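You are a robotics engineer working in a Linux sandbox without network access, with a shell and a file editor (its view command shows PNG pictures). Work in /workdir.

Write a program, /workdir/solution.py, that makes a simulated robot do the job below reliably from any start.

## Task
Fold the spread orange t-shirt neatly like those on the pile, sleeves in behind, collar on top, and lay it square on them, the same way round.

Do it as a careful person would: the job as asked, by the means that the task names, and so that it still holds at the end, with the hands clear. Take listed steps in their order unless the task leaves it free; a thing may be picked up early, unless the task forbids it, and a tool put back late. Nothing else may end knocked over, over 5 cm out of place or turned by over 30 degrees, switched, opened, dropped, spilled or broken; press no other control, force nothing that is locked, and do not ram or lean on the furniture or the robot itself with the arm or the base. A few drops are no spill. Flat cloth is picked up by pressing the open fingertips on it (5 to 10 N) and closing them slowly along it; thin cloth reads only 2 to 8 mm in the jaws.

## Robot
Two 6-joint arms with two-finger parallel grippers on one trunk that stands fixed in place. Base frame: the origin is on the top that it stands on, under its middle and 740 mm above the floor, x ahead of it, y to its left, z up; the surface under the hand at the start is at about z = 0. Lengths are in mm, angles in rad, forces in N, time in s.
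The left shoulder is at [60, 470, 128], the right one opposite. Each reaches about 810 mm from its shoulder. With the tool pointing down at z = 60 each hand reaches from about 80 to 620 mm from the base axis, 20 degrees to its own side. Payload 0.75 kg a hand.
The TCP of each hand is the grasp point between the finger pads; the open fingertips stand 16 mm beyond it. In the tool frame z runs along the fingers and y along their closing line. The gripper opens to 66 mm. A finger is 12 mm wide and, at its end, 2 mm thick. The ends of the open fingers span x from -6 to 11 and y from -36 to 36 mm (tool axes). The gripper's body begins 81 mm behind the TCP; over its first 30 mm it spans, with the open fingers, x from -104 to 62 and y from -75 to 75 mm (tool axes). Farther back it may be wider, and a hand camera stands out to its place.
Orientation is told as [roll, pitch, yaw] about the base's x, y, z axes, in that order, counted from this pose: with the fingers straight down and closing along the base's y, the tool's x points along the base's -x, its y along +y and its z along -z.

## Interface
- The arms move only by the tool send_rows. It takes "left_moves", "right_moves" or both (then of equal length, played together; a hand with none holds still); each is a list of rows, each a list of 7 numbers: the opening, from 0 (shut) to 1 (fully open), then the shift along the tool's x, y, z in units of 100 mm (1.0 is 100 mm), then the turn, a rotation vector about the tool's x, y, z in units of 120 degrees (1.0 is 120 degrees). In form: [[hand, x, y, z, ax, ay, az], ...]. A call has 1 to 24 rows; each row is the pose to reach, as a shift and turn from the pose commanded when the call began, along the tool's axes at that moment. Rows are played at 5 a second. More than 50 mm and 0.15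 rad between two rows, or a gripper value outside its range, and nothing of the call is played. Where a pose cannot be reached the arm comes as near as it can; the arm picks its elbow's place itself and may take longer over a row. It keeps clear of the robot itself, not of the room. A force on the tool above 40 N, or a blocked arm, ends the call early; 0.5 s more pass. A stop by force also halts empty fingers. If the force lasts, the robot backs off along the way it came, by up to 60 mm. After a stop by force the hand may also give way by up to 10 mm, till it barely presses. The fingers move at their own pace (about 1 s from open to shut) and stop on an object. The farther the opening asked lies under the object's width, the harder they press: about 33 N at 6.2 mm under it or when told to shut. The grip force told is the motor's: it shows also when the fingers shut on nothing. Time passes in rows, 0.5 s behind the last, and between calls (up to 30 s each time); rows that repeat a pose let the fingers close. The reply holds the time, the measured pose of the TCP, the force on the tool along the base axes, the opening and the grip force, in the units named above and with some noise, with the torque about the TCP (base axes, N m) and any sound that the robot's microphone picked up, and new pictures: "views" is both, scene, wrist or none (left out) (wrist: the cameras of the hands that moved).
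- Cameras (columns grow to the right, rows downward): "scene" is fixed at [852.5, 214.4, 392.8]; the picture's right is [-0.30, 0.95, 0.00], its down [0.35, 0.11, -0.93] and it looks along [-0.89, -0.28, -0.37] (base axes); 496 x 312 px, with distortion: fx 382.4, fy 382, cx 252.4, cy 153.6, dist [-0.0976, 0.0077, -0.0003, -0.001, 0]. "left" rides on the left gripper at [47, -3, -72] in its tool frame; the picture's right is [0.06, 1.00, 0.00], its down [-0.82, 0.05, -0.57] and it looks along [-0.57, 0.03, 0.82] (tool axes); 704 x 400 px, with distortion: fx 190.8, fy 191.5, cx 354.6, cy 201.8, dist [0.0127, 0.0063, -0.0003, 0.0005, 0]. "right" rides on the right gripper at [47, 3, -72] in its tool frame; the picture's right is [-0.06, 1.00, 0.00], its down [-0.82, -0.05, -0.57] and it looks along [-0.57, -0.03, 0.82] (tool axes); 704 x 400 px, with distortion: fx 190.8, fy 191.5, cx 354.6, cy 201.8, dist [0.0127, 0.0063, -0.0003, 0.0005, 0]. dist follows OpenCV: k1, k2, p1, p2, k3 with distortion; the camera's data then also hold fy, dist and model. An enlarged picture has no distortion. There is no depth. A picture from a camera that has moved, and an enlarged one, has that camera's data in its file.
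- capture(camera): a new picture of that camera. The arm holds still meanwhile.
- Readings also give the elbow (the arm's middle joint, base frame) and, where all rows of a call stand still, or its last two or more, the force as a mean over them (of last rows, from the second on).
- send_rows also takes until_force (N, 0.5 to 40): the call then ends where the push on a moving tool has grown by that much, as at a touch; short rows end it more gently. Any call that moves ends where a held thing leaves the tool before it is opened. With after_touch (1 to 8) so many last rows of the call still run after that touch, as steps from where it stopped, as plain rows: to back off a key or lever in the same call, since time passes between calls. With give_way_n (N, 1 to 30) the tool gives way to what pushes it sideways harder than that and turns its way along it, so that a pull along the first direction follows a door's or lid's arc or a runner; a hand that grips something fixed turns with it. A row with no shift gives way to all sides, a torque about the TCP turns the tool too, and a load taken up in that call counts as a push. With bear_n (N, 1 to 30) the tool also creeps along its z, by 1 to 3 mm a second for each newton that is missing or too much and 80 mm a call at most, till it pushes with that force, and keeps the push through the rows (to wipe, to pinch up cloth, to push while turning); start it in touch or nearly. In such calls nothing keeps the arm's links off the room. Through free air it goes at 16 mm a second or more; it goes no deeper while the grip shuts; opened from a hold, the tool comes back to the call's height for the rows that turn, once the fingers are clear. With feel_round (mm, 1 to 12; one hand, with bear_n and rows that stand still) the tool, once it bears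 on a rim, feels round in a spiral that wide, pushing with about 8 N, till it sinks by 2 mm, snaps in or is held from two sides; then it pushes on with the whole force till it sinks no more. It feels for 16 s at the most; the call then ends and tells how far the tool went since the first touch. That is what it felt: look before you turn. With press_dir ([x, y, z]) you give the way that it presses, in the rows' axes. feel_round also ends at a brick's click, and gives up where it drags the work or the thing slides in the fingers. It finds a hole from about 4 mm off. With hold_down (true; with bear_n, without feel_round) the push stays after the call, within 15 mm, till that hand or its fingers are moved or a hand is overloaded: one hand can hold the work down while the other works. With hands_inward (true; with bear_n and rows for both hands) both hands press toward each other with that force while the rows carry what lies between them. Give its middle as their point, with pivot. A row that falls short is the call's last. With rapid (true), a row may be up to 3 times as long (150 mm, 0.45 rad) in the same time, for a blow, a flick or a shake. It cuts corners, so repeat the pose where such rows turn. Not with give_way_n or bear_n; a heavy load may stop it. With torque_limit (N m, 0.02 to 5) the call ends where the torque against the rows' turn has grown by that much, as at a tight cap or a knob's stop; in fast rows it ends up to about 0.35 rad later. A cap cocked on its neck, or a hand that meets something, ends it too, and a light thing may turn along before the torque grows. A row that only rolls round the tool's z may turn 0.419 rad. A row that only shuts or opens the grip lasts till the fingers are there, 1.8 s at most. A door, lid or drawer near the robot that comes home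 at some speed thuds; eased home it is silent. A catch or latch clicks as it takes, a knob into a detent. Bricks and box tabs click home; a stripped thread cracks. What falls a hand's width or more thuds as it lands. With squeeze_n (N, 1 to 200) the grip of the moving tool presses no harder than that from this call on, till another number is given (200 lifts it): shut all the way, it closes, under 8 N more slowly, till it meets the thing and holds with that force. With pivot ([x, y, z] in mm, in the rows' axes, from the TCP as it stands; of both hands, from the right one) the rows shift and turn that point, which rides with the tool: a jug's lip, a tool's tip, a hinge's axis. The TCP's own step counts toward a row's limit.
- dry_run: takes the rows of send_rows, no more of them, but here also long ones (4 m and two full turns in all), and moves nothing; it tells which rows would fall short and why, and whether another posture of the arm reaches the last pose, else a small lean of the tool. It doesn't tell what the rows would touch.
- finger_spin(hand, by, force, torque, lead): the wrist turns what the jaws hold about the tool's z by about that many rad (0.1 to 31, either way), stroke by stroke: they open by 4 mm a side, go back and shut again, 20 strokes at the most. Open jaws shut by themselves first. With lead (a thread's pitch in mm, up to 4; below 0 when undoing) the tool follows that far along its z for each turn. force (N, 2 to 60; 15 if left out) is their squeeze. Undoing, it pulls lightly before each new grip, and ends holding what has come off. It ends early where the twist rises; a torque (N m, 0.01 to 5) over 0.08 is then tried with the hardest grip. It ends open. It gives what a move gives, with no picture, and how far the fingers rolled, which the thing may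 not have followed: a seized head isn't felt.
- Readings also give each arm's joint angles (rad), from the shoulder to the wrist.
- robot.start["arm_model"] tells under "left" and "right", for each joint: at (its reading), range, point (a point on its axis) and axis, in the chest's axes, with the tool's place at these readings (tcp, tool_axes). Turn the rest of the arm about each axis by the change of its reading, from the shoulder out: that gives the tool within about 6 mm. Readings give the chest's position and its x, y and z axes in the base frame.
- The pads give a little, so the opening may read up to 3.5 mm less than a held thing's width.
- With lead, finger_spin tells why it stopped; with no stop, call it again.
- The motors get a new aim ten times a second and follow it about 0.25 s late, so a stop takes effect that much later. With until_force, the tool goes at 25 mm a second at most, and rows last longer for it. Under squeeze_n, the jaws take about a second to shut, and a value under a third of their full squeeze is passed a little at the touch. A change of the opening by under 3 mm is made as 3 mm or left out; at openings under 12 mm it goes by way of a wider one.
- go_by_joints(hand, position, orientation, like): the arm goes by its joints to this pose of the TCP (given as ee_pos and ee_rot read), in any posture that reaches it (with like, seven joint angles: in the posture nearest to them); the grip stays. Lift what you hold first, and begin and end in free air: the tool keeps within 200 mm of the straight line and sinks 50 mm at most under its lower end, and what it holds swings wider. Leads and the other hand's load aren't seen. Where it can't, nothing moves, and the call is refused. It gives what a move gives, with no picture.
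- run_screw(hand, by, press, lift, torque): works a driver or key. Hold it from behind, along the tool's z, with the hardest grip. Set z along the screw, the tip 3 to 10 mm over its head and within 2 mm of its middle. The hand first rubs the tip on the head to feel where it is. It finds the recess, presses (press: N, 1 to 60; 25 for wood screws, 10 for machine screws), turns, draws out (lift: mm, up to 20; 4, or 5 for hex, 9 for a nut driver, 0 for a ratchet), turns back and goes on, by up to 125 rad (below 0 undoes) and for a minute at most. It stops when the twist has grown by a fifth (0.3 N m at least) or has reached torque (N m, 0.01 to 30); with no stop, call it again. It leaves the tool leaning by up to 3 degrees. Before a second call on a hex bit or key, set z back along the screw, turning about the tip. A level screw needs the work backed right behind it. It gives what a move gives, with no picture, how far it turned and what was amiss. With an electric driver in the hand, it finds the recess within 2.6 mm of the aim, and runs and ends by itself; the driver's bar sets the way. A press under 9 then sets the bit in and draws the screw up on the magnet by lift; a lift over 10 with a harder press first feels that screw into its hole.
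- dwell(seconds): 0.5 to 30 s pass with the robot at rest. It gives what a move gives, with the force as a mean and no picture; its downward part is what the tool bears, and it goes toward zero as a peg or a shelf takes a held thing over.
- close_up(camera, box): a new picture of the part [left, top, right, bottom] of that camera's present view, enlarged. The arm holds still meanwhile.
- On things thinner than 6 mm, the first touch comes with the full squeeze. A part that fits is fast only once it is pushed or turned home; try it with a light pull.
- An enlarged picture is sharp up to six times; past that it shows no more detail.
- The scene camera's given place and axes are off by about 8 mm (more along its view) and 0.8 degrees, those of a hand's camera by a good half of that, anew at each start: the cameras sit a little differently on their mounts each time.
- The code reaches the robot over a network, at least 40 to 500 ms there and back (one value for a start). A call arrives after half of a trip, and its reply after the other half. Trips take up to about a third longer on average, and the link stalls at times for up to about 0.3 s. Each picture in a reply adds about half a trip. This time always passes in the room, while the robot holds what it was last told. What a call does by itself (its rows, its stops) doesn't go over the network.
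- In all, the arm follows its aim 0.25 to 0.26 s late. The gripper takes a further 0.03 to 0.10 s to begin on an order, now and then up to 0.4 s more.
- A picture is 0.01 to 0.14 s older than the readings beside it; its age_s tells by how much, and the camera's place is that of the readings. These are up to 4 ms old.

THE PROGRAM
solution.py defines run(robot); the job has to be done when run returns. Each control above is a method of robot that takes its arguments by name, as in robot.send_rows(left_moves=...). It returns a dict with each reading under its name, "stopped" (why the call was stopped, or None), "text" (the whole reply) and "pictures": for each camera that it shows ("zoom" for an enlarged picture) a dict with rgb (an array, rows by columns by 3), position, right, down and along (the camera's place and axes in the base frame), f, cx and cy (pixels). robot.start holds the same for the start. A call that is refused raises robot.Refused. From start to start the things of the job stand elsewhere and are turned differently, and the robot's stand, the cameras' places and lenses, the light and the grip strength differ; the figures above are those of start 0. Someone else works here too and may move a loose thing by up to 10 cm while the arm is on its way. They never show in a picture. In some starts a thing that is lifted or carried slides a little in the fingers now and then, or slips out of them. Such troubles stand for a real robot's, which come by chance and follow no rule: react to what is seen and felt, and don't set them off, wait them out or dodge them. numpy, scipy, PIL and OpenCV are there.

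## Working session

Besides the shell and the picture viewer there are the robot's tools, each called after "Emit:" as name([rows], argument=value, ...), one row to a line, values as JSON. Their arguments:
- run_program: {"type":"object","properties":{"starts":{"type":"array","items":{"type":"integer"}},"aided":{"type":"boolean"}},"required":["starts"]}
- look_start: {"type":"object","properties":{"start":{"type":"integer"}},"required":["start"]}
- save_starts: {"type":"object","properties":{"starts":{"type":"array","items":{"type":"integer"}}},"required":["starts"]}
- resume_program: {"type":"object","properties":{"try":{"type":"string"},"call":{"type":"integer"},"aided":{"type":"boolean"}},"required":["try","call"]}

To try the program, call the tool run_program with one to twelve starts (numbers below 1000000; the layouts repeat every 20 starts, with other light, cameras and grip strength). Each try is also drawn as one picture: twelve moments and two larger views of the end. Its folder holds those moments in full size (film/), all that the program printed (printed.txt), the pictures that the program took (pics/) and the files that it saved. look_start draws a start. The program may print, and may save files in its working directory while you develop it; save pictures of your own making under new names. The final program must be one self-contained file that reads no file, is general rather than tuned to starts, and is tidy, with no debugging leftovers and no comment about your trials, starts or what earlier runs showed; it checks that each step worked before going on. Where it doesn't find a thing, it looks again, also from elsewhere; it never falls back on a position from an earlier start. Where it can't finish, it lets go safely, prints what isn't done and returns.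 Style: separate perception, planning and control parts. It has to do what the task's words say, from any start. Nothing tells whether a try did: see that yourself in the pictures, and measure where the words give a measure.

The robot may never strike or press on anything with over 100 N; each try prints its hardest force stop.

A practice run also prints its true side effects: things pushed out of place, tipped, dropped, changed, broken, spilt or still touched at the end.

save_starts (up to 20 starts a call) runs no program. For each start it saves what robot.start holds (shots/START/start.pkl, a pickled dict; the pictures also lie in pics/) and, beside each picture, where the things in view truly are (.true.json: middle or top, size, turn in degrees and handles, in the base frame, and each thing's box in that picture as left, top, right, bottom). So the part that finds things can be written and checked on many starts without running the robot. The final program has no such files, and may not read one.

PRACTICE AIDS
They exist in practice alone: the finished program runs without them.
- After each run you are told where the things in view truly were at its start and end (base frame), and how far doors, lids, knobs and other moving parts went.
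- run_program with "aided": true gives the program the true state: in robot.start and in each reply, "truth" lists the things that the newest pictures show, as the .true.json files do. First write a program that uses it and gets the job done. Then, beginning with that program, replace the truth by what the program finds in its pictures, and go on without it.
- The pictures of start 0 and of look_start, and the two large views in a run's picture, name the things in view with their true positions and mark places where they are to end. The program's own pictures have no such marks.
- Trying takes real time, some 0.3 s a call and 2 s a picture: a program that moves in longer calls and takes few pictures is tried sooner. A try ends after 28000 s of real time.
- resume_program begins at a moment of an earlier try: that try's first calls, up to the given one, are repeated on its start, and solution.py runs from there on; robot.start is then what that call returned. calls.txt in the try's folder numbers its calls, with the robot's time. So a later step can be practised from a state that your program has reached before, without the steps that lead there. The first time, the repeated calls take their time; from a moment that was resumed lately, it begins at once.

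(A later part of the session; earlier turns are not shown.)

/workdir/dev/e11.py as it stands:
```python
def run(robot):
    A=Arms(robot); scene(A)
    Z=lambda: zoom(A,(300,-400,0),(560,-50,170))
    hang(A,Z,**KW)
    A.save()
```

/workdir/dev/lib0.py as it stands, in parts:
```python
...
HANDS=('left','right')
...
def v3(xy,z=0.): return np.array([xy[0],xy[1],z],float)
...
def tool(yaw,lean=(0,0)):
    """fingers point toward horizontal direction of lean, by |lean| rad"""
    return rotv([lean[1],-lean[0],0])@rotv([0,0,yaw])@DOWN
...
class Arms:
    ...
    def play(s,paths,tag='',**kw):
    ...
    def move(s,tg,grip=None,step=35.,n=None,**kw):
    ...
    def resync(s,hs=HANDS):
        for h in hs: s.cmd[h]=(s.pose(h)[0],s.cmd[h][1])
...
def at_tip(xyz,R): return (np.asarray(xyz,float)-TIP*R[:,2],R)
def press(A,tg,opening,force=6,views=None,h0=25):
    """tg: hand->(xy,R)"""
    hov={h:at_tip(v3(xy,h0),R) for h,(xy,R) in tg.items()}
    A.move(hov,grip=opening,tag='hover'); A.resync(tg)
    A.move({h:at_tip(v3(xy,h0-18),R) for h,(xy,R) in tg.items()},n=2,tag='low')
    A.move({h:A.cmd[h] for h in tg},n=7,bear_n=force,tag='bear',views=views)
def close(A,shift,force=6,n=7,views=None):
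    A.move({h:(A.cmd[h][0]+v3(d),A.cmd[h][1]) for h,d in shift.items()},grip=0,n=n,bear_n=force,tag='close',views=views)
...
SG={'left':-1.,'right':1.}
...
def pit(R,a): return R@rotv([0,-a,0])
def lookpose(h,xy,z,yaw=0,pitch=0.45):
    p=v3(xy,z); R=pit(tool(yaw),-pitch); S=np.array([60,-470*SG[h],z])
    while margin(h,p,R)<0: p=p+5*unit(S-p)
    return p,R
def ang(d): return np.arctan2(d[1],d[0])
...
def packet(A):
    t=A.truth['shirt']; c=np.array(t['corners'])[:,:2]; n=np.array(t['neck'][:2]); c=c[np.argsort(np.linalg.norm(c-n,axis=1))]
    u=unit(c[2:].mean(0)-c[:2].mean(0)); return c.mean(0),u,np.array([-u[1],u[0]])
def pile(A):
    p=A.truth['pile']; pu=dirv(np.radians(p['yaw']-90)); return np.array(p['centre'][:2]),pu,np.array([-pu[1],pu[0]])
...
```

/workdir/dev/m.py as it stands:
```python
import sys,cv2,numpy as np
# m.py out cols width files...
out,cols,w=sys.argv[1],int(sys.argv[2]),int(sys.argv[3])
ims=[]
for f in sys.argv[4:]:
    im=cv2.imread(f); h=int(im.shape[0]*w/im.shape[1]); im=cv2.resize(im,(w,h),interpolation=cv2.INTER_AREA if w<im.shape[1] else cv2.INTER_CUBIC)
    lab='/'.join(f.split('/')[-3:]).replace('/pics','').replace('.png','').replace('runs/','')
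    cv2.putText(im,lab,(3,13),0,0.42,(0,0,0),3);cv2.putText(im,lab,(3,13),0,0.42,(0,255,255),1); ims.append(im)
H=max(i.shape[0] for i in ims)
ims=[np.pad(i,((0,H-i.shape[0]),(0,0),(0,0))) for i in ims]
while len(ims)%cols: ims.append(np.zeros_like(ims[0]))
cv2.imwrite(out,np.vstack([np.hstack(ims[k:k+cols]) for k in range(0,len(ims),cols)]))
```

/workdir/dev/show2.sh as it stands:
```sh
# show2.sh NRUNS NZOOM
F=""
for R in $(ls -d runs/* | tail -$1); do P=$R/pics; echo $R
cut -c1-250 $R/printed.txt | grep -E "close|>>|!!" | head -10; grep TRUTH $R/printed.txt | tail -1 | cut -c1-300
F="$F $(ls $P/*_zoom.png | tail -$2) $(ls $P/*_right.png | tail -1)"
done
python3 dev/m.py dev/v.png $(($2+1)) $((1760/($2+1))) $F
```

View /workdir/dev/v.png

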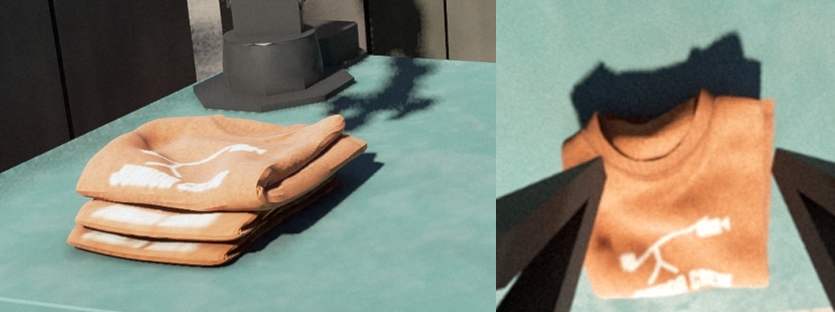

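```bash
cd /workdir; cat >> dev/lib0.py <<'E'
def hang(A,Z,depth=45,opening=1.,lean0=.15,force=8,top=195,low=66,keep=1.,lean=0.5,over=30,end=20,lean1=0.,bear=0,pat=0,pw=1.3):
    h='right'; c,u,v=packet(A); pc,pu,pv=pile(A); w=33*opening
    g=c-(95-depth)*v; yaw=ang(u); R=tool(yaw,v*lean0)
    A.move({h:at_tip(v3(g-w*v,80),R)},grip=opening,tag='over',step=48)
    press(A,{h:(g-w*v,R)},opening,force=force,h0=42)
    close(A,{h:v*w*keep},force=force,n=7,views='wrist'); A.resync([h])
    e=pc-(95-end)*pv; y1=ang(pu)
    A.move({h:at_tip(v3(g-5*v,top),tool(yaw,v*lean1))},step=25,tag='lift')
    A.move({h:at_tip(v3(pc+(95-over)*pv,top),tool(y1,v*lean1))},step=20,tag='over'); Z()
    P=[]
    for f in np.linspace(0,1,13)[1:]:
        xy=pc+(95-over)*pv*(1-f)-(95-end)*pv*f; z=low+(top-low)*(1-f**pw)
        P.append((*at_tip(v3(xy,z),tool(y1,pv*(lean1+(lean-lean1)*f))),0.))
    A.play({h:P},tag='lay')
    if bear: A.move({h:A.cmd[h]},n=4,bear_n=bear,tag='bear'); A.resync([h])
    A.move({h:A.cmd[h]},grip=0.7,tag='open',n=1)
    A.move({h:at_tip(v3(e-30*pv,120),tool(y1,v*lean))},tag='away',step=25); Z()
    if pat:
        R=tool(y1+np.pi/2); p=pc-68*pv
        A.move({h:at_tip(v3(p,115),R)},grip=0.25,tag='over')
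        press(A,{h:(p,R)},0.25,force=3,h0=85)
        A.move({h:A.cmd[h]},grip=pat,n=5,bear_n=3,tag='spread'); A.resync([h])
        A.move({h:at_tip(v3(p,120),R)},tag='up')
    A.move({h:lookpose(h,pc-110*pu,230,0,0.0)},grip=1,tag='look',views='wrist'); Z()
E
(cat dev/lib0.py dev/e11.py; echo "KW=dict(top=140,depth=30,opening=0.8,over=80,low=55,bear=4,lean=0.3,pw=1.1)") > solution.py
```

```text
(no output)
```

Emit:
resume_program(try="011_start4", call=56, aided=true)

```text
start 4: the program ran to its end; ended at 123 s after 16 calls; force stops 0; side effects: none; picture: runs/014_start4/film.png
truly, at the start (base frame, mm): orange t-shirt middle [351.0, 167.0, 2.0], its own corners (two of the hem, then the upper outer ends) [[605.0, 296.0, 2.0], [554.0, -33.0, 2.0], [198.0, -65.0, 3.0], [277.0, 434.0, 3.0]], the middle of its top edge [151.0, 198.0, 2.0], 100% lying open; folded orange t-shirt middle [437.0, -297.0, 31.0], turned 91.0 degrees; folded orange t-shirt middle [439.0, -300.0, 10.0], turned 89.0 degrees
truly, at the end (base frame, mm): orange t-shirt middle [431.0, -280.0, 53.0], its own corners (two of the hem, then the upper outer ends) [[337.0, -326.0, 48.0], [329.0, -231.0, 50.0], [411.0, -325.0, 55.0], [420.0, -252.0, 46.0]], the middle of its top edge [336.0, -296.0, 45.0], 27% lying open; folded orange t-shirt middle [437.0, -297.0, 31.0], turned 91.0 degrees; folded orange t-shirt middle [439.0, -300.0, 10.0], turned 89.0 degrees
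```

```bash
cd /workdir; (cat dev/lib0.py dev/e11.py; echo "KW=dict(top=140,depth=36,opening=0.8,over=80,low=60,lean=0.7,lean1=0.5,lean0=0.25,pat=0.75)") > solution.py
```

```text
(no output)
```

Emit:
resume_program(try="011_start4", call=56, aided=true)

```text
start 4: the program ran to its end; ended at 134 s after 21 calls; force stops 0; side effects: none; picture: runs/015_start4/film.png
truly, at the start (base frame, mm): orange t-shirt middle [351.0, 167.0, 2.0], its own corners (two of the hem, then the upper outer ends) [[605.0, 296.0, 2.0], [554.0, -33.0, 2.0], [198.0, -65.0, 3.0], [277.0, 434.0, 3.0]], the middle of its top edge [151.0, 198.0, 2.0], 100% lying open; folded orange t-shirt middle [437.0, -297.0, 31.0], turned 91.0 degrees; folded orange t-shirt middle [439.0, -300.0, 10.0], turned 89.0 degrees
truly, at the end (base frame, mm): orange t-shirt middle [433.0, -291.0, 54.0], its own corners (two of the hem, then the upper outer ends) [[351.0, -338.0, 43.0], [330.0, -244.0, 54.0], [414.0, -334.0, 55.0], [414.0, -265.0, 46.0]], the middle of its top edge [339.0, -314.0, 46.0], 27% lying open; folded orange t-shirt middle [437.0, -297.0, 31.0], turned 91.0 degrees; folded orange t-shirt middle [439.0, -300.0, 10.0], turned 89.0 degrees
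```

```bash
cd /workdir; bash dev/show2.sh 2 3; grep TRUTH runs/015*/printed.txt | tail -2 | cut -c1-200
```

```text
runs/014_start4
 108.0 close    r cmd [ 428. -141.   40.] err [  8.    0.2 -19.3] [ 0.027 -0.039 -0.014] F [-2.9, -4.3, 8.3] gap 8.5  real 18.3
   TRUTH {'centre': [431, -280, 53], 'corners': [[521, -182, 57], [327, -187, 23], [344, -378, 50], [527, -368, 50]], 'top_z': 77, 'own_corners': [[337, -326, 48], [329, -231, 50], [411, -325, 55], [420, -252, 46]], 'lies_open': 0.27, 'neck': [336, -296, 45]} {}
runs/015_start4
 108.0 close    r cmd [ 428. -137.   40.] err [  7.4   2.9 -20.1] [ 0.034 -0.036 -0.009] F [-3.0, -4.1, 8.1] gap 7.6  real 13.0
   TRUTH {'centre': [433, -291, 54], 'corners': [[523, -193, 59], [326, -195, 30], [351, -396, 45], [508, -383, 63]], 'top_z': 77, 'own_corners': [[351, -338, 43], [330, -244, 54], [414, -334, 55], [414, -265, 46]], 'lies_open': 0.27, 'neck': [339, -314, 46]} {}
   TRUTH {'centre': [431, -291, 56], 'corners': [[522, -194, 62], [326, -195, 30], [353, -393, 44], [506, -377, 57]], 'top_z': 82, 'own_corners': [[353, -336, 43], [330, -244, 53], [413, -334, 56], [4
   TRUTH {'centre': [433, -291, 54], 'corners': [[523, -193, 59], [326, -195, 30], [351, -396, 45], [508, -383, 63]], 'top_z': 77, 'own_corners': [[351, -338, 43], [330, -244, 54], [414, -334, 55], [4
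```

View /workdir/dev/v.png

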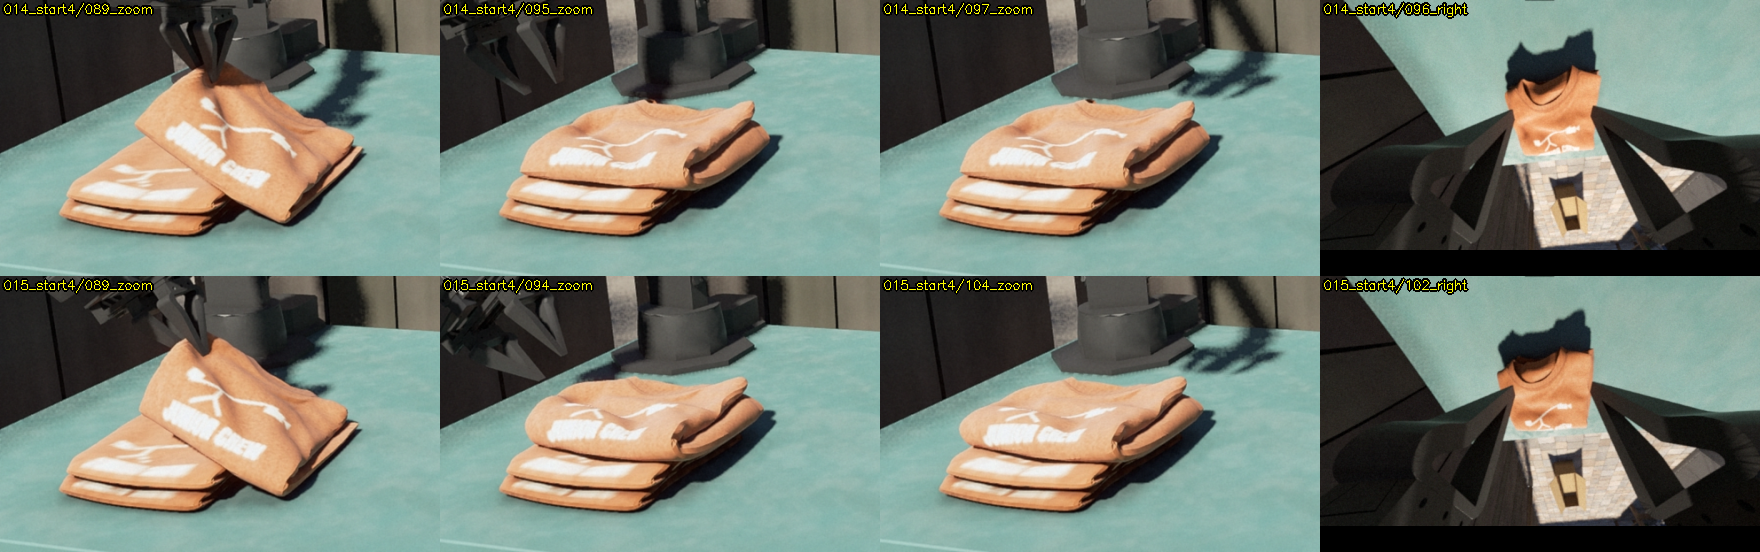

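```bash
cd /workdir; python3 dev/m.py dev/v.png 5 360 $(for i in 0 1 2 3 5 6 7 8 9 10 12 13 15 16; do echo shots/$i/pics/000_left.png shots/$i/pics/000_right.png; done) $(ls runs/014_start4/pics/*_right.png | head -1) runs/009_start4/pics/079_right.png
```

```text
(no output)
```

View /workdir/dev/v.png

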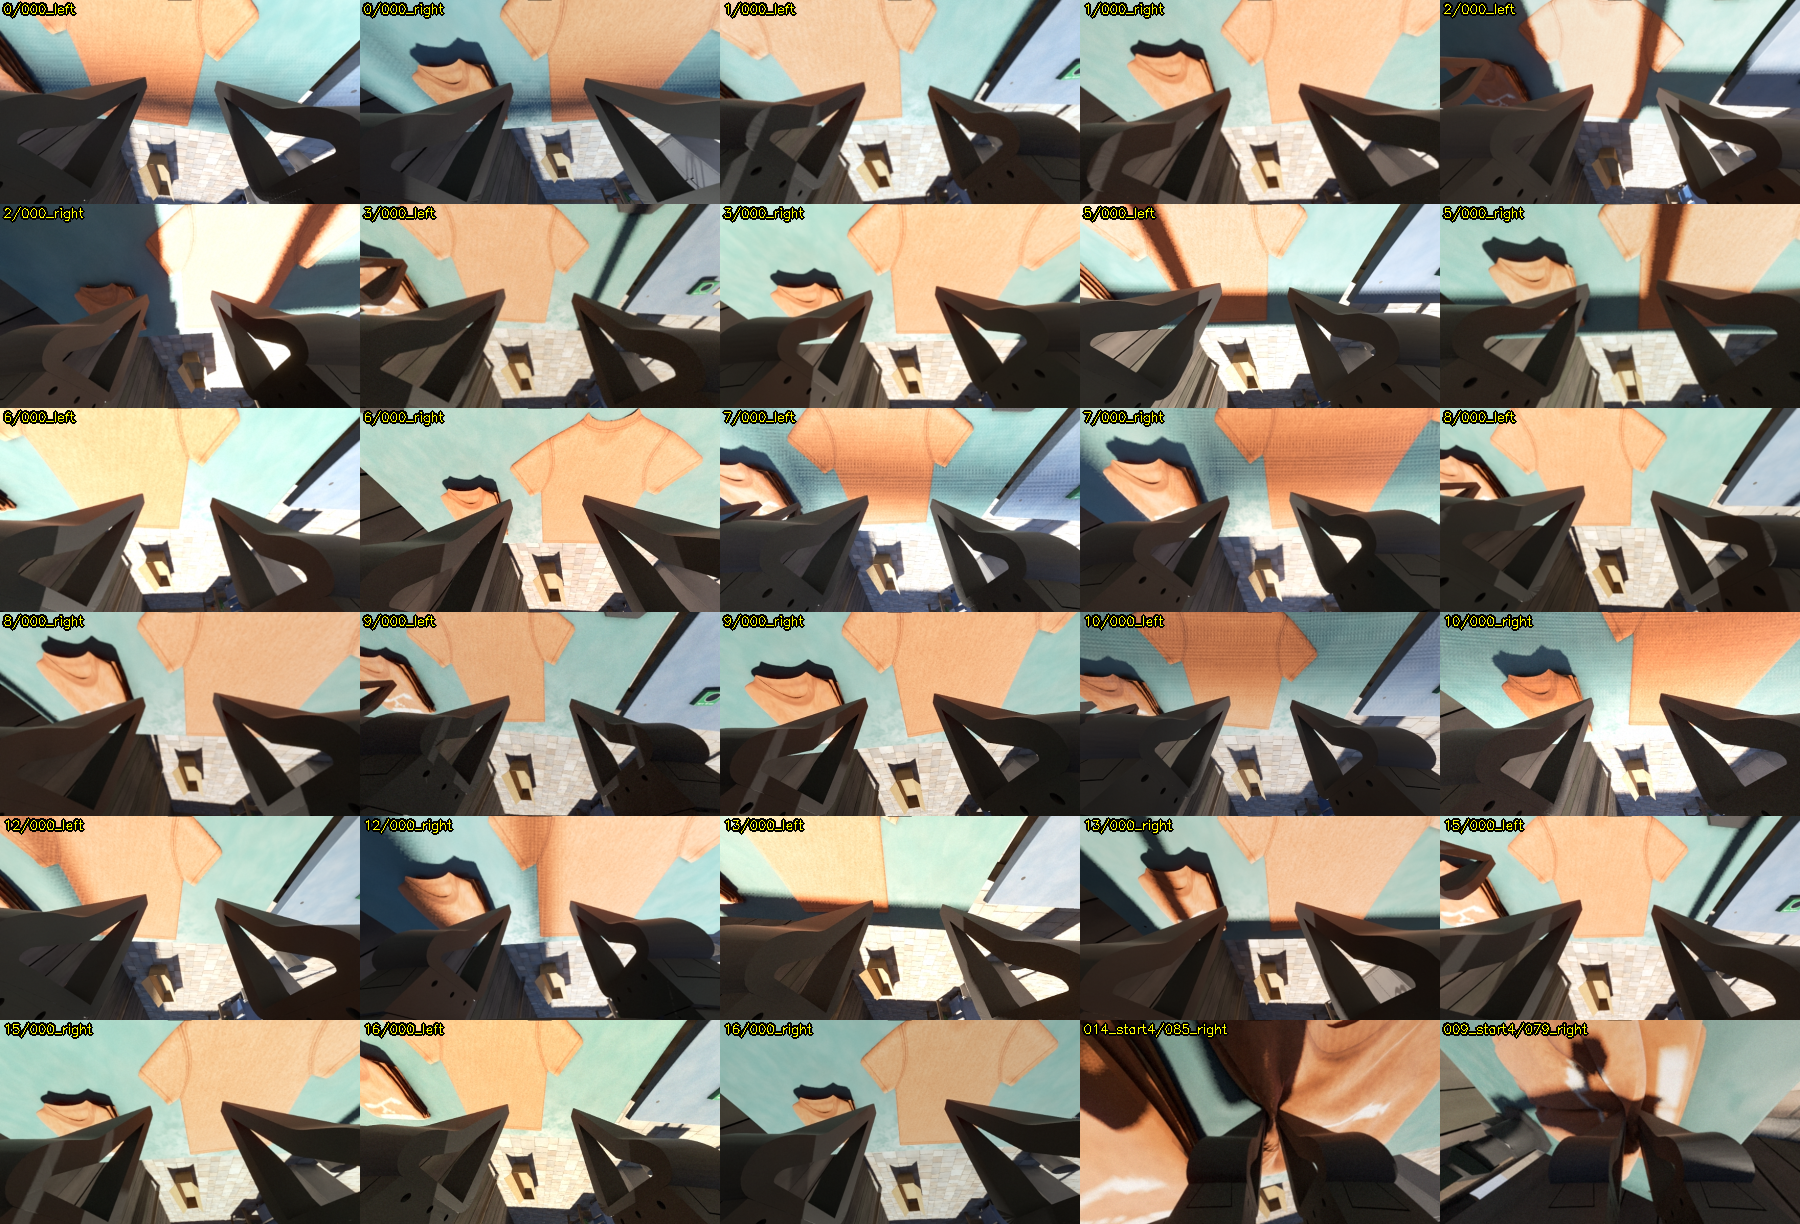

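```bash
cd /workdir; cat > dev/e12.py <<'E'
def run(robot):
    A=Arms(robot); D=[]
    L=[(330,200,230,1.4,0,0),(180,200,200,1.2,0,0),(500,200,180,1.7,0,0),(330,200,230,1.4,0,0),(330,230,110,1.57,.4,0),(330,200,230,1.4,0,0),
       (300,200,170,1.57,0,.5),(330,200,230,1.4,0,0),(380,200,170,1.57,0,-.5),(330,200,230,1.4,0,0),(260,120,230,0,0,0),(400,130,190,0,-.3,0),(330,280,200,0,0,0),(200,180,120,.6,.1,0),(480,220,120,2.2,0,0),(330,200,230,1.4,0,0)]
    def keep(r):
        for h in HANDS:
            D.append(dict(h=h,pic={k:v for k,v in r['pictures'][h].items()},q=r[h+'_joint angles'],p=r[h+'_ee_pos'],rot=r[h+'_ee_rot'],gap=r[h+'_finger_gap'],F=r[h+'_force'],T=r[h+'_wrist_torque'],truth=dict(A.truth),cmd=A.cmd[h]))
    keep(robot.start)
    for x,y,z,yaw,p,l in L:
        tg={h:(np.array([x,-SG[h]*y+40,z]),pit(tool(SG[h]*yaw,(l,0)),p)) for h in HANDS}
        A.g={h:0.05 for h in HANDS}
        keep(A.move(tg,views='wrist',step=48))
    pickle.dump(dict(D=D,am=robot.start['arm_model'],scene=robot.start['pictures']['scene']),open('cal.pkl','wb'))
E
cat dev/lib0.py dev/e12.py > solution.py; python3 dev/mock.py 4 | cut -c1-150 | grep '!!'; rm -f cal.pkl
```

```text
!!UNREACH  right [400. -90. 190.] 606.2 [0.76 0.94 0.2  0.26 2.21 0.89]
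```

```bash
cd /workdir; sed -i 's/(400,130,190,0,-.3,0)/(340,150,190,0,-.25,0)/' dev/e12.py; cat dev/lib0.py dev/e12.py > solution.py; python3 dev/mock.py 4 | cut -c1-150 | grep '!!'; rm -f cal.pkl
```

```text
(no output)
```

Emit:
run_program(starts=[2,5,6,7,13,16], aided=true)

```text
start 2: the program ran to its end; ended at 29 s after 16 calls; force stops 0; side effects: none; picture: runs/016_start2/film.png
truly, at the start (base frame, mm): orange t-shirt middle [356.0, 129.0, 2.0], its own corners (two of the hem, then the upper outer ends) [[594.0, 286.0, 2.0], [580.0, -47.0, 2.0], [231.0, -118.0, 3.0], [252.0, 386.0, 3.0]], the middle of its top edge [153.0, 138.0, 2.0], 100% lying open; folded orange t-shirt middle [437.0, -297.0, 31.0], turned 91.0 degrees; folded orange t-shirt middle [439.0, -300.0, 10.0], turned 89.0 degrees
truly, at the end (base frame, mm): orange t-shirt middle [356.0, 129.0, 2.0], its own corners (two of the hem, then the upper outer ends) [[594.0, 286.0, 2.0], [580.0, -47.0, 2.0], [231.0, -118.0, 3.0], [252.0, 386.0, 3.0]], the middle of its top edge [153.0, 138.0, 2.0], 100% lying open; folded orange t-shirt middle [437.0, -297.0, 31.0], turned 91.0 degrees; folded orange t-shirt middle [439.0, -300.0, 10.0], turned 89.0 degrees
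 -1.5 -0.5] [0.009 0.001 0.002] F [-1.4, -2.1, -2.1] gap 4.3  real 2.1
  12.6          l cmd [300. 240. 170.] err [ 0.   0.2 -0.7] [0.002 0.011 0.004] F [2.6, -1.6, 0.4] gap 2.9  real 2.4
  12.6          r cmd [ 300. -160.  170.] err [-0.6  1.7 -2. ] [-0.007  0.01  -0.003] F [0.6, 3.0, 0.5] gap 4.3  real 2.4
  14.1          l cmd [330. 240. 230.] err [-1.2  1.2 -0.1] [ 0.001 -0.003 -0.001] F [-1.4, 1.5, -1.3] gap 2.9  real 1.9
  14.1          r cmd [ 330. -160.  230.] err [-1.5 -3.7  0.4] [ 0.002 -0.005 -0.   ] F [-2.9, -2.4, -1.6] gap 4.3  real 1.9
  15.6          l cmd [380. 240. 170.] err [-2.7  0.6 -0.2] [ 0.002 -0.006  0.005] F [-3.1, 1.7, -1.0] gap 2.9  real 1.8
  15.6          r cmd [ 380. -160.  170.] err [ 0.  -1.8  1.6] [ 0.    -0.003 -0.003] F [-3.4, -2.6, -1.5] gap 4.3  real 1.8
  17.1          l cmd [330. 240. 230.] err [ 1.7 -1.7 -3.4] [-0.003  0.015 -0.002] F [4.2, -1.3, 0.4] gap 2.9  real 2.1
  17.1          r cmd [ 330. -160.  230.] err [ 1.6  2.5 -3.3] [0.005 0.017 0.005] F [3.7, 2.7, 1.5] gap 4.3  real 2.1
  19.8          l cmd [260. 160. 230.] err [-1.4  2.9 -0.4] [ 0.002 -0.    -0.007] F [-1.4, 3.4, -1.8] gap 2.9  real 2.8
  19.8          r cmd [260. -80. 230.] err [ 0.  -3.2  0.8] [ 0.003 -0.003  0.003] F [-1.1, -4.0, -1.2] gap 4.3  real 2.8
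  20.9          l cmd [340. 190. 190.] err [-0.7  4.   1.4] [ 0.002 -0.009  0.003] F [-2.5, 2.4, -2.0] gap 2.9  real 2.0
  20.9          r cmd [ 340. -110.  190.] err [ 1.9 -4.2  2.9] [-0.    -0.009 -0.011] F [-3.5, -2.9, -1.4] gap 4.3  real 2.0
  22.3          l cmd [330. 320. 200.] err [-2.  -0.8 -2.2] [-0.005  0.014  0.002] F [2.2, -1.2, 1.2] gap 2.9  real 1.8
  22.3          r cmd [ 330. -240.  200.] err [-1.3  0.1 -0.1] [ 0.005  0.012 -0.002] F [2.1, 1.4, 1.4] gap 4.3  real 1.8
  24.0          l cmd [200. 220. 120.] err [-1.2  0.5  5. ] [-0.011 -0.004  0.004] F [-0.1, -0.8, 1.5] gap 2.9  real 2.5
  24.0          r cmd [ 200. -140.  120.] err [ 2.7 -0.3  5. ] [ 0.014 -0.    -0.007] F [1.1, 0.4, 1.5] gap 4.3  real 2.5
  27.1          l cmd [480. 260. 120.] err [-2.3 -0.4 -0.8] [-0.008  0.004  0.003] F [-3.7, 2.1, -0.5] gap 2.9  real 2.9
  27.1          r cmd [ 480. -180.  120.] err [-3.3 -1.  -0.2] [ 0.007  0.005 -0.006] F [-3.8, -2.7, -1.9] gap 4.3  real 2.9
  29.0          l cmd [330. 240. 230.] err [ 1.4 -1.8 -4.1] [ 0.001  0.005 -0.007] F [2.7, -2.4, 0.1] gap 2.9  real 2.6
  29.0          r cmd [ 330. -160.  230.] err [ 2.9  1.  -2.9] [0.003 0.007 0.   ] F [3.2, 2.5, 1.7] gap 4.3  real 2.6

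start 5: the program ran to its end; ended at 34 s after 16 calls; force stops 0; side effects: none; picture: runs/016_start5/film.png
truly, at the start (base frame, mm): orange t-shirt middle [352.0, 139.0, 2.0], its own corners (two of the hem, then the upper outer ends) [[577.0, 314.0, 2.0], [590.0, -18.0, 2.0], [247.0, -118.0, 3.0], [227.0, 386.0, 3.0]], the middle of its top edge [149.0, 131.0, 2.0], 100% lying open; folded orange t-shirt middle [437.0, -297.0, 31.0], turned 91.0 degrees; folded orange t-shirt middle [439.0, -300.0, 10.0], turned 89.0 degrees
truly, at the end (base frame, mm): orange t-shirt middle [352.0, 139.0, 2.0], its own corners (two of the hem, then the upper outer ends) [[577.0, 314.0, 2.0], [590.0, -18.0, 2.0], [247.0, -118.0, 3.0], [227.0, 386.0, 3.0]], the middle of its top edge [149.0, 131.0, 2.0], 100% lying open; folded orange t-shirt middle [437.0, -297.0, 31.0], turned 91.0 degrees; folded orange t-shirt middle [439.0, -300.0, 10.0], turned 89.0 degrees
-2.8] [ 0.009  0.    -0.002] F [-1.3, -1.8, -1.6] gap 2.4  real 2.1
  14.2          l cmd [300. 240. 170.] err [ 0.5 -1.2 -1.4] [0.007 0.006 0.001] F [1.4, -2.7, 0.5] gap 3.5  real 2.5
  14.2          r cmd [ 300. -160.  170.] err [ 1.9 -0.7 -4.2] [-0.007  0.004 -0.003] F [0.8, 3.1, -0.3] gap 2.4  real 2.5
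  16.2          l cmd [330. 240. 230.] err [-0.5  1.1 -0.3] [ 0.002 -0.005 -0.001] F [-2.0, 1.1, -1.3] gap 3.5  real 1.9
  16.2          r cmd [ 330. -160.  230.] err [ 0.4 -1.5  1.3] [ 0.006 -0.006 -0.004] F [-1.5, -2.7, -0.9] gap 2.4  real 1.9
  18.0          l cmd [380. 240. 170.] err [-0.1  2.   0.5] [ 0.002 -0.006  0.003] F [-3.9, 1.2, -2.1] gap 3.5  real 2.4
  18.0          r cmd [ 380. -160.  170.] err [ 0.  -2.2  0.4] [ 0.004 -0.005 -0.008] F [-2.8, -2.4, -1.0] gap 2.4  real 2.4
  19.7          l cmd [330. 240. 230.] err [ 1.3 -1.  -1.5] [ 0.003  0.013 -0.004] F [2.0, -1.9, 1.9] gap 3.5  real 1.8
  19.7          r cmd [ 330. -160.  230.] err [ 1.2  0.6 -2.6] [0.    0.012 0.007] F [2.7, 2.9, 1.3] gap 2.4  real 1.8
  22.9          l cmd [260. 160. 230.] err [ 0.3  2.4 -0.4] [ 0.002 -0.002 -0.005] F [-1.5, 2.3, -2.2] gap 3.5  real 2.9
  22.9          r cmd [260. -80. 230.] err [-1.6 -2.8  1.1] [ 0.005 -0.007  0.003] F [-1.7, -2.2, -2.1] gap 2.4  real 2.9
  24.3          l cmd [340. 190. 190.] err [-2.5  4.  -2.2] [ 0.003 -0.011  0.006] F [-2.4, 2.4, -1.7] gap 3.5  real 1.7
  24.3          r cmd [ 340. -110.  190.] err [ 3.1 -3.2  2.8] [ 0.002 -0.007 -0.011] F [-3.2, -3.0, -1.7] gap 2.4  real 1.7
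  26.1          l cmd [330. 320. 200.] err [ 0.9 -1.5 -3.5] [ 0.     0.01  -0.001] F [1.9, -2.0, 0.4] gap 3.5  real 2.0
  26.1          r cmd [ 330. -240.  200.] err [ 0.   0.8 -0.9] [ 0.001  0.008 -0.003] F [2.8, 2.0, 0.5] gap 2.4  real 2.1
  28.1          l cmd [200. 220. 120.] err [ 1.7 -0.4  3.5] [-0.007 -0.007  0.002] F [-0.1, -1.2, -0.5] gap 3.5  real 2.4
  28.1          r cmd [ 200. -140.  120.] err [-0.8 -0.2  4.7] [ 0.011 -0.008 -0.006] F [-0.5, 0.7, 1.4] gap 2.4  real 2.4
  31.5          l cmd [480. 260. 120.] err [-1.5 -0.4 -1.1] [-0.002  0.002  0.003] F [-2.8, 1.3, -0.9] gap 3.5  real 3.0
  31.5          r cmd [ 480. -180.  120.] err [-1.4 -0.5  0.5] [ 0.009  0.001 -0.005] F [-2.9, -2.7, -0.7] gap 2.4  real 3.0
  33.7          l cmd [330. 240. 230.] err [ 3.4 -3.2 -1.7] [ 0.004  0.004 -0.007] F [3.5, -2.1, 1.2] gap 3.5  real 2.2
  33.7          r cmd [ 330. -160.  230.] err [ 2.8  2.6 -5.3] [0.001 0.006 0.001] F [2.0, 3.8, 0.3] gap 2.4  real 2.2

start 6: the program ran to its end; ended at 32 s after 16 calls; force stops 0; side effects: none; picture: runs/016_start6/film.png
truly, at the start (base frame, mm): orange t-shirt middle [390.0, 55.0, 2.0], its own corners (two of the hem, then the upper outer ends) [[623.0, 219.0, 2.0], [619.0, -114.0, 2.0], [272.0, -196.0, 3.0], [278.0, 309.0, 3.0]], the middle of its top edge [187.0, 58.0, 2.0], 100% lying open; folded orange t-shirt middle [437.0, -347.0, 31.0], turned 91.0 degrees; folded orange t-shirt middle [439.0, -350.0, 10.0], turned 89.0 degrees
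truly, at the end (base frame, mm): orange t-shirt middle [390.0, 55.0, 2.0], its own corners (two of the hem, then the upper outer ends) [[623.0, 219.0, 2.0], [619.0, -114.0, 2.0], [272.0, -196.0, 3.0], [278.0, 309.0, 3.0]], the middle of its top edge [187.0, 58.0, 2.0], 100% lying open; folded orange t-shirt middle [437.0, -347.0, 31.0], turned 91.0 degrees; folded orange t-shirt middle [439.0, -350.0, 10.0], turned 89.0 degrees
-2.  -1.6 -0.7] [ 0.012 -0.     0.005] F [-1.9, -3.1, -0.8] gap 3.2  real 2.1
  13.4          l cmd [300. 240. 170.] err [ 1.6 -1.3 -1.7] [0.003 0.008 0.006] F [1.9, -1.8, 0.7] gap 2.5  real 2.3
  13.4          r cmd [ 300. -160.  170.] err [-1.1  2.1 -3. ] [-0.005  0.01  -0.008] F [0.7, 3.2, 0.4] gap 3.2  real 2.3
  15.0          l cmd [330. 240. 230.] err [-2.   1.4  0.4] [-0.001 -0.007  0.   ] F [-1.9, 2.2, -0.7] gap 2.5  real 1.9
  15.0          r cmd [ 330. -160.  230.] err [-1.9 -3.1 -0.2] [ 0.003 -0.01   0.003] F [-1.9, -2.7, -1.5] gap 3.2  real 1.9
  16.8          l cmd [380. 240. 170.] err [-1.3 -0.4  1.3] [-0.    -0.006 -0.001] F [-3.3, 0.9, -1.8] gap 2.5  real 2.0
  16.8          r cmd [ 380. -160.  170.] err [-0.6 -0.8  0.6] [-0.002 -0.001 -0.006] F [-4.6, -2.6, -1.5] gap 3.2  real 2.0
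  18.4          l cmd [330. 240. 230.] err [ 2.1 -1.  -2.9] [-0.005  0.011 -0.003] F [2.2, -1.6, 1.1] gap 2.5  real 2.0
  18.4          r cmd [ 330. -160.  230.] err [ 1.4  1.7 -2.8] [0.003 0.019 0.003] F [3.2, 3.2, 1.7] gap 3.2  real 2.1
  21.3          l cmd [260. 160. 230.] err [-0.2  1.8 -0.6] [-0.002 -0.007 -0.002] F [-1.2, 1.6, -1.2] gap 2.5  real 2.9
  21.3          r cmd [260. -80. 230.] err [ 0.4 -2.3  1.4] [ 0.007 -0.005  0.   ] F [-1.7, -3.3, -1.6] gap 3.2  real 2.9
  22.5          l cmd [340. 190. 190.] err [ 0.7  2.6 -0.2] [ 0.002 -0.011  0.005] F [-2.1, 2.1, -1.0] gap 2.5  real 2.0
  22.5          r cmd [ 340. -110.  190.] err [ 2.4 -4.3  2.2] [-0.003 -0.007 -0.012] F [-3.1, -3.1, -2.0] gap 3.2  real 2.0
  24.1          l cmd [330. 320. 200.] err [ 0.2 -2.1 -1.5] [-0.005  0.007  0.002] F [1.6, -0.4, 0.3] gap 2.5  real 2.0
  24.1          r cmd [ 330. -240.  200.] err [ 0.   2.3 -2.2] [0.002 0.01  0.002] F [2.7, 2.2, 0.7] gap 3.2  real 2.0
  26.0          l cmd [200. 220. 120.] err [ 1.8 -0.2  4. ] [-0.005 -0.007 -0.001] F [0.3, -0.2, 1.2] gap 2.5  real 2.1
  26.0          r cmd [ 200. -140.  120.] err [-1.   1.1  7.4] [ 0.011 -0.004 -0.009] F [0.5, 0.5, 1.8] gap 3.2  real 2.1
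  29.3          l cmd [480. 260. 120.] err [-3.2  0.  -0.5] [-0.008 -0.003  0.004] F [-1.5, 0.8, -0.8] gap 2.5  real 3.1
  29.3          r cmd [ 480. -180.  120.] err [-2.1  0.8 -1.2] [ 0.011  0.005 -0.008] F [-3.7, -2.4, -0.8] gap 3.2  real 3.1
  31.4          l cmd [330. 240. 230.] err [ 3.6 -2.1 -2.2] [0.    0.    0.002] F [2.0, -1.9, 0.8] gap 2.5  real 2.5
  31.4          r cmd [ 330. -160.  230.] err [ 3.3  2.8 -5.4] [0.001 0.006 0.005] F [3.5, 3.2, 0.7] gap 3.2  real 2.5

start 7: the program ran to its end; ended at 42 s after 16 calls; force stops 0; side effects: none; picture: runs/016_start7/film.png
truly, at the start (base frame, mm): orange t-shirt middle [333.0, 154.0, 2.0], its own corners (two of the hem, then the upper outer ends) [[542.0, 348.0, 2.0], [583.0, 17.0, 2.0], [250.0, -110.0, 3.0], [188.0, 391.0, 3.0]], the middle of its top edge [132.0, 130.0, 2.0], 100% lying open; folded orange t-shirt middle [437.0, -297.0, 31.0], turned 91.0 degrees; folded orange t-shirt middle [439.0, -300.0, 10.0], turned 89.0 degrees
truly, at the end (base frame, mm): orange t-shirt middle [333.0, 154.0, 2.0], its own corners (two of the hem, then the upper outer ends) [[542.0, 348.0, 2.0], [583.0, 17.0, 2.0], [250.0, -110.0, 3.0], [188.0, 391.0, 3.0]], the middle of its top edge [132.0, 130.0, 2.0], 100% lying open; folded orange t-shirt middle [437.0, -297.0, 31.0], turned 91.0 degrees; folded orange t-shirt middle [439.0, -300.0, 10.0], turned 89.0 degrees
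-0.9] [ 0.014 -0.     0.005] F [-2.3, -2.5, -1.4] gap 4.4  real 2.1
  17.4          l cmd [300. 240. 170.] err [ 1.2 -1.7 -0.4] [0.007 0.008 0.003] F [1.5, -2.1, -0.6] gap 2.5  real 2.9
  17.4          r cmd [ 300. -160.  170.] err [-1.1  0.8 -2.6] [-0.004  0.008 -0.004] F [0.9, 2.5, 0.0] gap 4.4  real 2.9
  19.8          l cmd [330. 240. 230.] err [-1.6  1.   0.1] [-0.    -0.009 -0.005] F [-2.4, 0.4, -0.7] gap 2.5  real 2.6
  19.8          r cmd [ 330. -160.  230.] err [-2.2 -3.3  0.2] [ 0.008 -0.008  0.001] F [-2.1, -2.0, -2.4] gap 4.4  real 2.6
  22.1          l cmd [380. 240. 170.] err [-0.3  1.3  0.7] [ 0.003 -0.003  0.004] F [-2.5, 1.5, -1.4] gap 2.5  real 2.6
  22.1          r cmd [ 380. -160.  170.] err [-1.8 -0.2  0.5] [ 0.002 -0.008 -0.008] F [-4.1, -3.1, -1.5] gap 4.4  real 2.6
  24.4          l cmd [330. 240. 230.] err [ 2.2 -0.7 -2. ] [-0.002  0.014 -0.001] F [1.5, -1.9, 1.4] gap 2.5  real 2.3
  24.4          r cmd [ 330. -160.  230.] err [-0.2  0.7 -4. ] [0.002 0.012 0.008] F [2.2, 3.4, 1.0] gap 4.4  real 2.3
  28.0          l cmd [260. 160. 230.] err [-0.5  1.8  0.3] [-0.002 -0.002 -0.007] F [-1.5, 2.5, -1.4] gap 2.5  real 3.4
  28.0          r cmd [260. -80. 230.] err [-0.2 -3.7  0.6] [ 0.    -0.003  0.004] F [-1.9, -3.2, -2.2] gap 4.4  real 3.4
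  29.9          l cmd [340. 190. 190.] err [ 1.   1.3 -0.8] [ 0.003 -0.004  0.003] F [-2.6, 1.1, -1.0] gap 2.5  real 2.2
  29.9          r cmd [ 340. -110.  190.] err [ 2.6 -6.6  3.5] [ 0.002 -0.006 -0.012] F [-2.7, -2.9, -2.1] gap 4.4  real 2.2
  32.0          l cmd [330. 320. 200.] err [ 3.3 -1.8 -3.8] [-0.003  0.012 -0.003] F [2.5, -2.0, 2.1] gap 2.5  real 2.2
  32.0          r cmd [ 330. -240.  200.] err [ 0.9 -0.1  2.3] [ 0.005  0.013 -0.   ] F [1.9, 1.8, -0.1] gap 4.4  real 2.2
  34.6          l cmd [200. 220. 120.] err [ 1.4 -0.5  3.6] [-0.01  -0.005  0.004] F [-0.9, -0.2, 1.1] gap 2.5  real 2.9
  34.6          r cmd [ 200. -140.  120.] err [-0.2 -1.3  8. ] [ 0.013 -0.01  -0.004] F [0.3, -0.2, 1.5] gap 4.4  real 2.9
  38.7          l cmd [480. 260. 120.] err [-2.3 -0.2 -0.3] [-0.006  0.008  0.003] F [-2.6, 2.0, -0.4] gap 2.5  real 3.3
  38.7          r cmd [ 480. -180.  120.] err [-2.6 -0.9  1.7] [ 0.009  0.    -0.008] F [-4.0, -3.1, -0.8] gap 4.4  real 3.3
  41.7          l cmd [330. 240. 230.] err [ 1.8 -1.5 -4.4] [ 0.003  0.004 -0.005] F [1.5, -2.3, 1.4] gap 2.5  real 2.9
  41.7          r cmd [ 330. -160.  230.] err [ 1.9  0.5 -3.3] [0.005 0.002 0.005] F [2.3, 3.0, 0.9] gap 4.4  real 2.9

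start 13: the program ran to its end; ended at 29 s after 16 calls; force stops 0; side effects: none; picture: runs/016_start13/film.png
truly, at the start (base frame, mm): orange t-shirt middle [332.0, 110.0, 2.0], its own corners (two of the hem, then the upper outer ends) [[551.0, 292.0, 2.0], [575.0, -40.0, 2.0], [235.0, -150.0, 3.0], [199.0, 353.0, 3.0]], the middle of its top edge [130.0, 95.0, 2.0], 100% lying open; folded orange t-shirt middle [437.0, -297.0, 31.0], turned 91.0 degrees; folded orange t-shirt middle [439.0, -300.0, 10.0], turned 89.0 degrees
truly, at the end (base frame, mm): orange t-shirt middle [332.0, 110.0, 2.0], its own corners (two of the hem, then the upper outer ends) [[551.0, 292.0, 2.0], [575.0, -40.0, 2.0], [235.0, -150.0, 3.0], [199.0, 353.0, 3.0]], the middle of its top edge [130.0, 95.0, 2.0], 100% lying open; folded orange t-shirt middle [437.0, -297.0, 31.0], turned 91.0 degrees; folded orange t-shirt middle [439.0, -300.0, 10.0], turned 89.0 degrees
[-3.  -4.1  1. ] [ 0.014 -0.002  0.   ] F [-1.7, -1.6, -1.0] gap 3.6  real 2.2
  12.2          l cmd [300. 240. 170.] err [ 1.4  1.  -1.5] [ 0.01  -0.002  0.001] F [1.7, -1.8, -0.7] gap 2.8  real 2.5
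  12.2          r cmd [ 300. -160.  170.] err [ 1.  -0.6 -2.9] [-0.007  0.006 -0.001] F [0.4, 3.3, 0.3] gap 3.6  real 2.5
  13.7          l cmd [330. 240. 230.] err [-0.4  1.3 -1.3] [ 0.008 -0.017 -0.   ] F [-1.9, 1.1, -1.8] gap 2.8  real 1.9
  13.7          r cmd [ 330. -160.  230.] err [-0.7 -4.1 -0.3] [ 0.001 -0.01   0.001] F [-1.4, -2.2, -1.3] gap 3.6  real 1.9
  15.3          l cmd [380. 240. 170.] err [-1.   1.8  0.2] [ 0.004 -0.011  0.002] F [-2.1, 1.6, -0.8] gap 2.8  real 1.8
  15.3          r cmd [ 380. -160.  170.] err [-0.7 -1.8  1.8] [ 0.002 -0.006 -0.003] F [-3.2, -2.8, -1.3] gap 3.6  real 1.8
  16.8          l cmd [330. 240. 230.] err [ 3.  -1.  -3.2] [0.004 0.006 0.002] F [2.1, -1.4, 0.7] gap 2.8  real 1.6
  16.8          r cmd [ 330. -160.  230.] err [-0.3  0.3 -1.5] [-0.     0.01   0.005] F [3.0, 2.7, 0.6] gap 3.6  real 1.6
  19.5          l cmd [260. 160. 230.] err [-0.5  3.4 -2.4] [ 0.005 -0.005  0.   ] F [-1.4, 2.1, -1.1] gap 2.8  real 2.7
  19.5          r cmd [260. -80. 230.] err [-0.8 -3.2  1.9] [ 0.    -0.003  0.003] F [-2.1, -4.2, -2.0] gap 3.6  real 2.7
  20.5          l cmd [340. 190. 190.] err [0.7 2.8 1.3] [ 0.005 -0.016  0.011] F [-1.8, 1.3, -1.4] gap 2.8  real 1.8
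  20.5          r cmd [ 340. -110.  190.] err [ 1.9 -3.9  1.7] [-0.002 -0.009 -0.012] F [-2.1, -2.9, -1.0] gap 3.6  real 1.8
  21.8          l cmd [330. 320. 200.] err [ 0.9 -4.2 -1.3] [ 0.003  0.005 -0.   ] F [2.1, -1.6, 1.4] gap 2.8  real 1.6
  21.8          r cmd [ 330. -240.  200.] err [ 0.8  3.4 -1.7] [ 0.007  0.01  -0.005] F [3.1, 1.5, 1.8] gap 3.6  real 1.6
  23.4          l cmd [200. 220. 120.] err [1.4 0.3 2.1] [-0.002 -0.011  0.004] F [-1.1, -1.0, 2.1] gap 2.8  real 2.2
  23.4          r cmd [ 200. -140.  120.] err [1.6 1.2 5.2] [ 0.011 -0.008 -0.004] F [0.1, 0.1, 1.0] gap 3.6  real 2.2
  26.5          l cmd [480. 260. 120.] err [-1.2  0.6 -0.2] [-0.    -0.002  0.005] F [-2.9, 1.6, -0.6] gap 2.8  real 2.7
  26.5          r cmd [ 480. -180.  120.] err [-4.  -1.8  1.8] [ 0.008  0.006 -0.008] F [-3.3, -1.8, -1.3] gap 3.6  real 2.7
  28.5          l cmd [330. 240. 230.] err [ 1.9 -0.9 -5.3] [0.009 0.004 0.   ] F [1.4, -1.3, 0.6] gap 2.8  real 2.1
  28.5          r cmd [ 330. -160.  230.] err [ 2.1  1.7 -3. ] [0.002 0.004 0.003] F [2.4, 2.4, 0.6] gap 3.6  real 2.1

start 16: the program ran to its end; ended at 30 s after 16 calls; force stops 0; side effects: none; picture: runs/016_start16/film.png
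truly, at the start (base frame, mm): orange t-shirt middle [352.0, 106.0, 2.0], its own corners (two of the hem, then the upper outer ends) [[584.0, 272.0, 2.0], [583.0, -61.0, 2.0], [237.0, -146.0, 3.0], [237.0, 359.0, 3.0]], the middle of its top edge [149.0, 106.0, 2.0], 100% lying open; folded orange t-shirt middle [437.0, -297.0, 31.0], turned 91.0 degrees; folded orange t-shirt middle [439.0, -300.0, 10.0], turned 89.0 degrees
truly, at the end (base frame, mm): orange t-shirt middle [352.0, 106.0, 2.0], its own corners (two of the hem, then the upper outer ends) [[584.0, 272.0, 2.0], [583.0, -61.0, 2.0], [237.0, -146.0, 3.0], [237.0, 359.0, 3.0]], the middle of its top edge [149.0, 106.0, 2.0], 100% lying open; folded orange t-shirt middle [437.0, -297.0, 31.0], turned 91.0 degrees; folded orange t-shirt middle [439.0, -300.0, 10.0], turned 89.0 degrees
.  230.] err [-3.1 -2.6 -1.4] [0.015 0.003 0.   ] F [-2.4, -1.9, -1.7] gap 2.5  real 2.0
  12.7          l cmd [300. 240. 170.] err [-0.1 -1.8 -1.9] [0.004 0.008 0.008] F [1.0, -2.0, 0.8] gap 3.2  real 2.3
  12.7          r cmd [ 300. -160.  170.] err [-0.9  1.  -2.2] [-0.002  0.015 -0.003] F [2.0, 3.8, 1.1] gap 2.5  real 2.3
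  14.2          l cmd [330. 240. 230.] err [-1.3  1.3 -0.3] [ 0.004 -0.009 -0.   ] F [-1.5, 1.0, -1.1] gap 3.2  real 2.0
  14.2          r cmd [ 330. -160.  230.] err [-1.3 -3.4  0.4] [ 0.005 -0.003 -0.002] F [-2.1, -2.5, -1.8] gap 2.5  real 2.0
  15.8          l cmd [380. 240. 170.] err [-0.3  2.   1.1] [-0.    -0.01   0.002] F [-2.0, 1.2, -0.8] gap 3.2  real 1.8
  15.8          r cmd [ 380. -160.  170.] err [-0.5 -1.7  0.2] [ 0.002 -0.003 -0.006] F [-3.4, -4.0, -1.9] gap 2.5  real 1.8
  17.3          l cmd [330. 240. 230.] err [ 1.1 -1.4 -2.4] [ 0.     0.01  -0.004] F [2.8, -1.6, 1.7] gap 3.2  real 2.0
  17.3          r cmd [ 330. -160.  230.] err [ 1.4  2.1 -3.6] [0.008 0.015 0.007] F [2.6, 2.8, 0.9] gap 2.5  real 2.0
  20.3          l cmd [260. 160. 230.] err [0.  1.3 0. ] [ 0.002 -0.004  0.   ] F [-1.8, 2.1, -1.8] gap 3.2  real 2.7
  20.3          r cmd [260. -80. 230.] err [ 0.2 -2.8  0.8] [0.002 0.    0.   ] F [-1.3, -4.0, -0.9] gap 2.5  real 2.7
  21.5          l cmd [340. 190. 190.] err [0.3 1.7 0.8] [ 0.001 -0.011  0.004] F [-1.8, 1.6, -2.2] gap 3.2  real 1.9
  21.5          r cmd [ 340. -110.  190.] err [ 1.3 -2.8 -0.1] [ 0.004 -0.004 -0.008] F [-2.7, -3.1, -1.4] gap 2.5  real 1.9
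  22.9          l cmd [330. 320. 200.] err [-0.2 -4.5  0.2] [0.002 0.012 0.005] F [1.7, -0.7, 0.7] gap 3.2  real 1.7
  22.9          r cmd [ 330. -240.  200.] err [-0.3  1.4 -0.5] [0.009 0.012 0.001] F [1.3, 2.3, 1.4] gap 2.5  real 1.7
  24.6          l cmd [200. 220. 120.] err [0.5 1.1 3.5] [-0.008 -0.009  0.003] F [-0.2, -0.1, 1.9] gap 3.2  real 2.2
  24.6          r cmd [ 200. -140.  120.] err [-3.3  1.1  5.5] [ 0.01  -0.003 -0.006] F [1.4, 0.2, 1.2] gap 2.5  real 2.2
  27.8          l cmd [480. 260. 120.] err [-2.4 -1.  -0.2] [-0.004  0.003  0.004] F [-3.3, 1.7, -0.4] gap 3.2  real 3.0
  27.8          r cmd [ 480. -180.  120.] err [-4.8 -0.5 -0.5] [ 0.008  0.012 -0.004] F [-4.1, -2.5, -1.4] gap 2.5  real 3.0
  29.7          l cmd [330. 240. 230.] err [ 3.1 -3.9 -3.4] [ 0.001  0.004 -0.003] F [2.5, -2.2, 0.9] gap 3.2  real 2.5
  29.7          r cmd [ 330. -160.  230.] err [ 3.9  2.1 -3.6] [0.001 0.008 0.005] F [2.8, 2.5, 1.6] gap 2.5  real 2.5
```

```bash
cd /workdir; ls runs | tail -6; python3 dev/m.py dev/v.png 6 300 $(ls runs/016_start2/pics/*_{left,right}.png | sort | head -36)
```

```text
016_start13
016_start16
016_start2
016_start5
016_start6
016_start7
```

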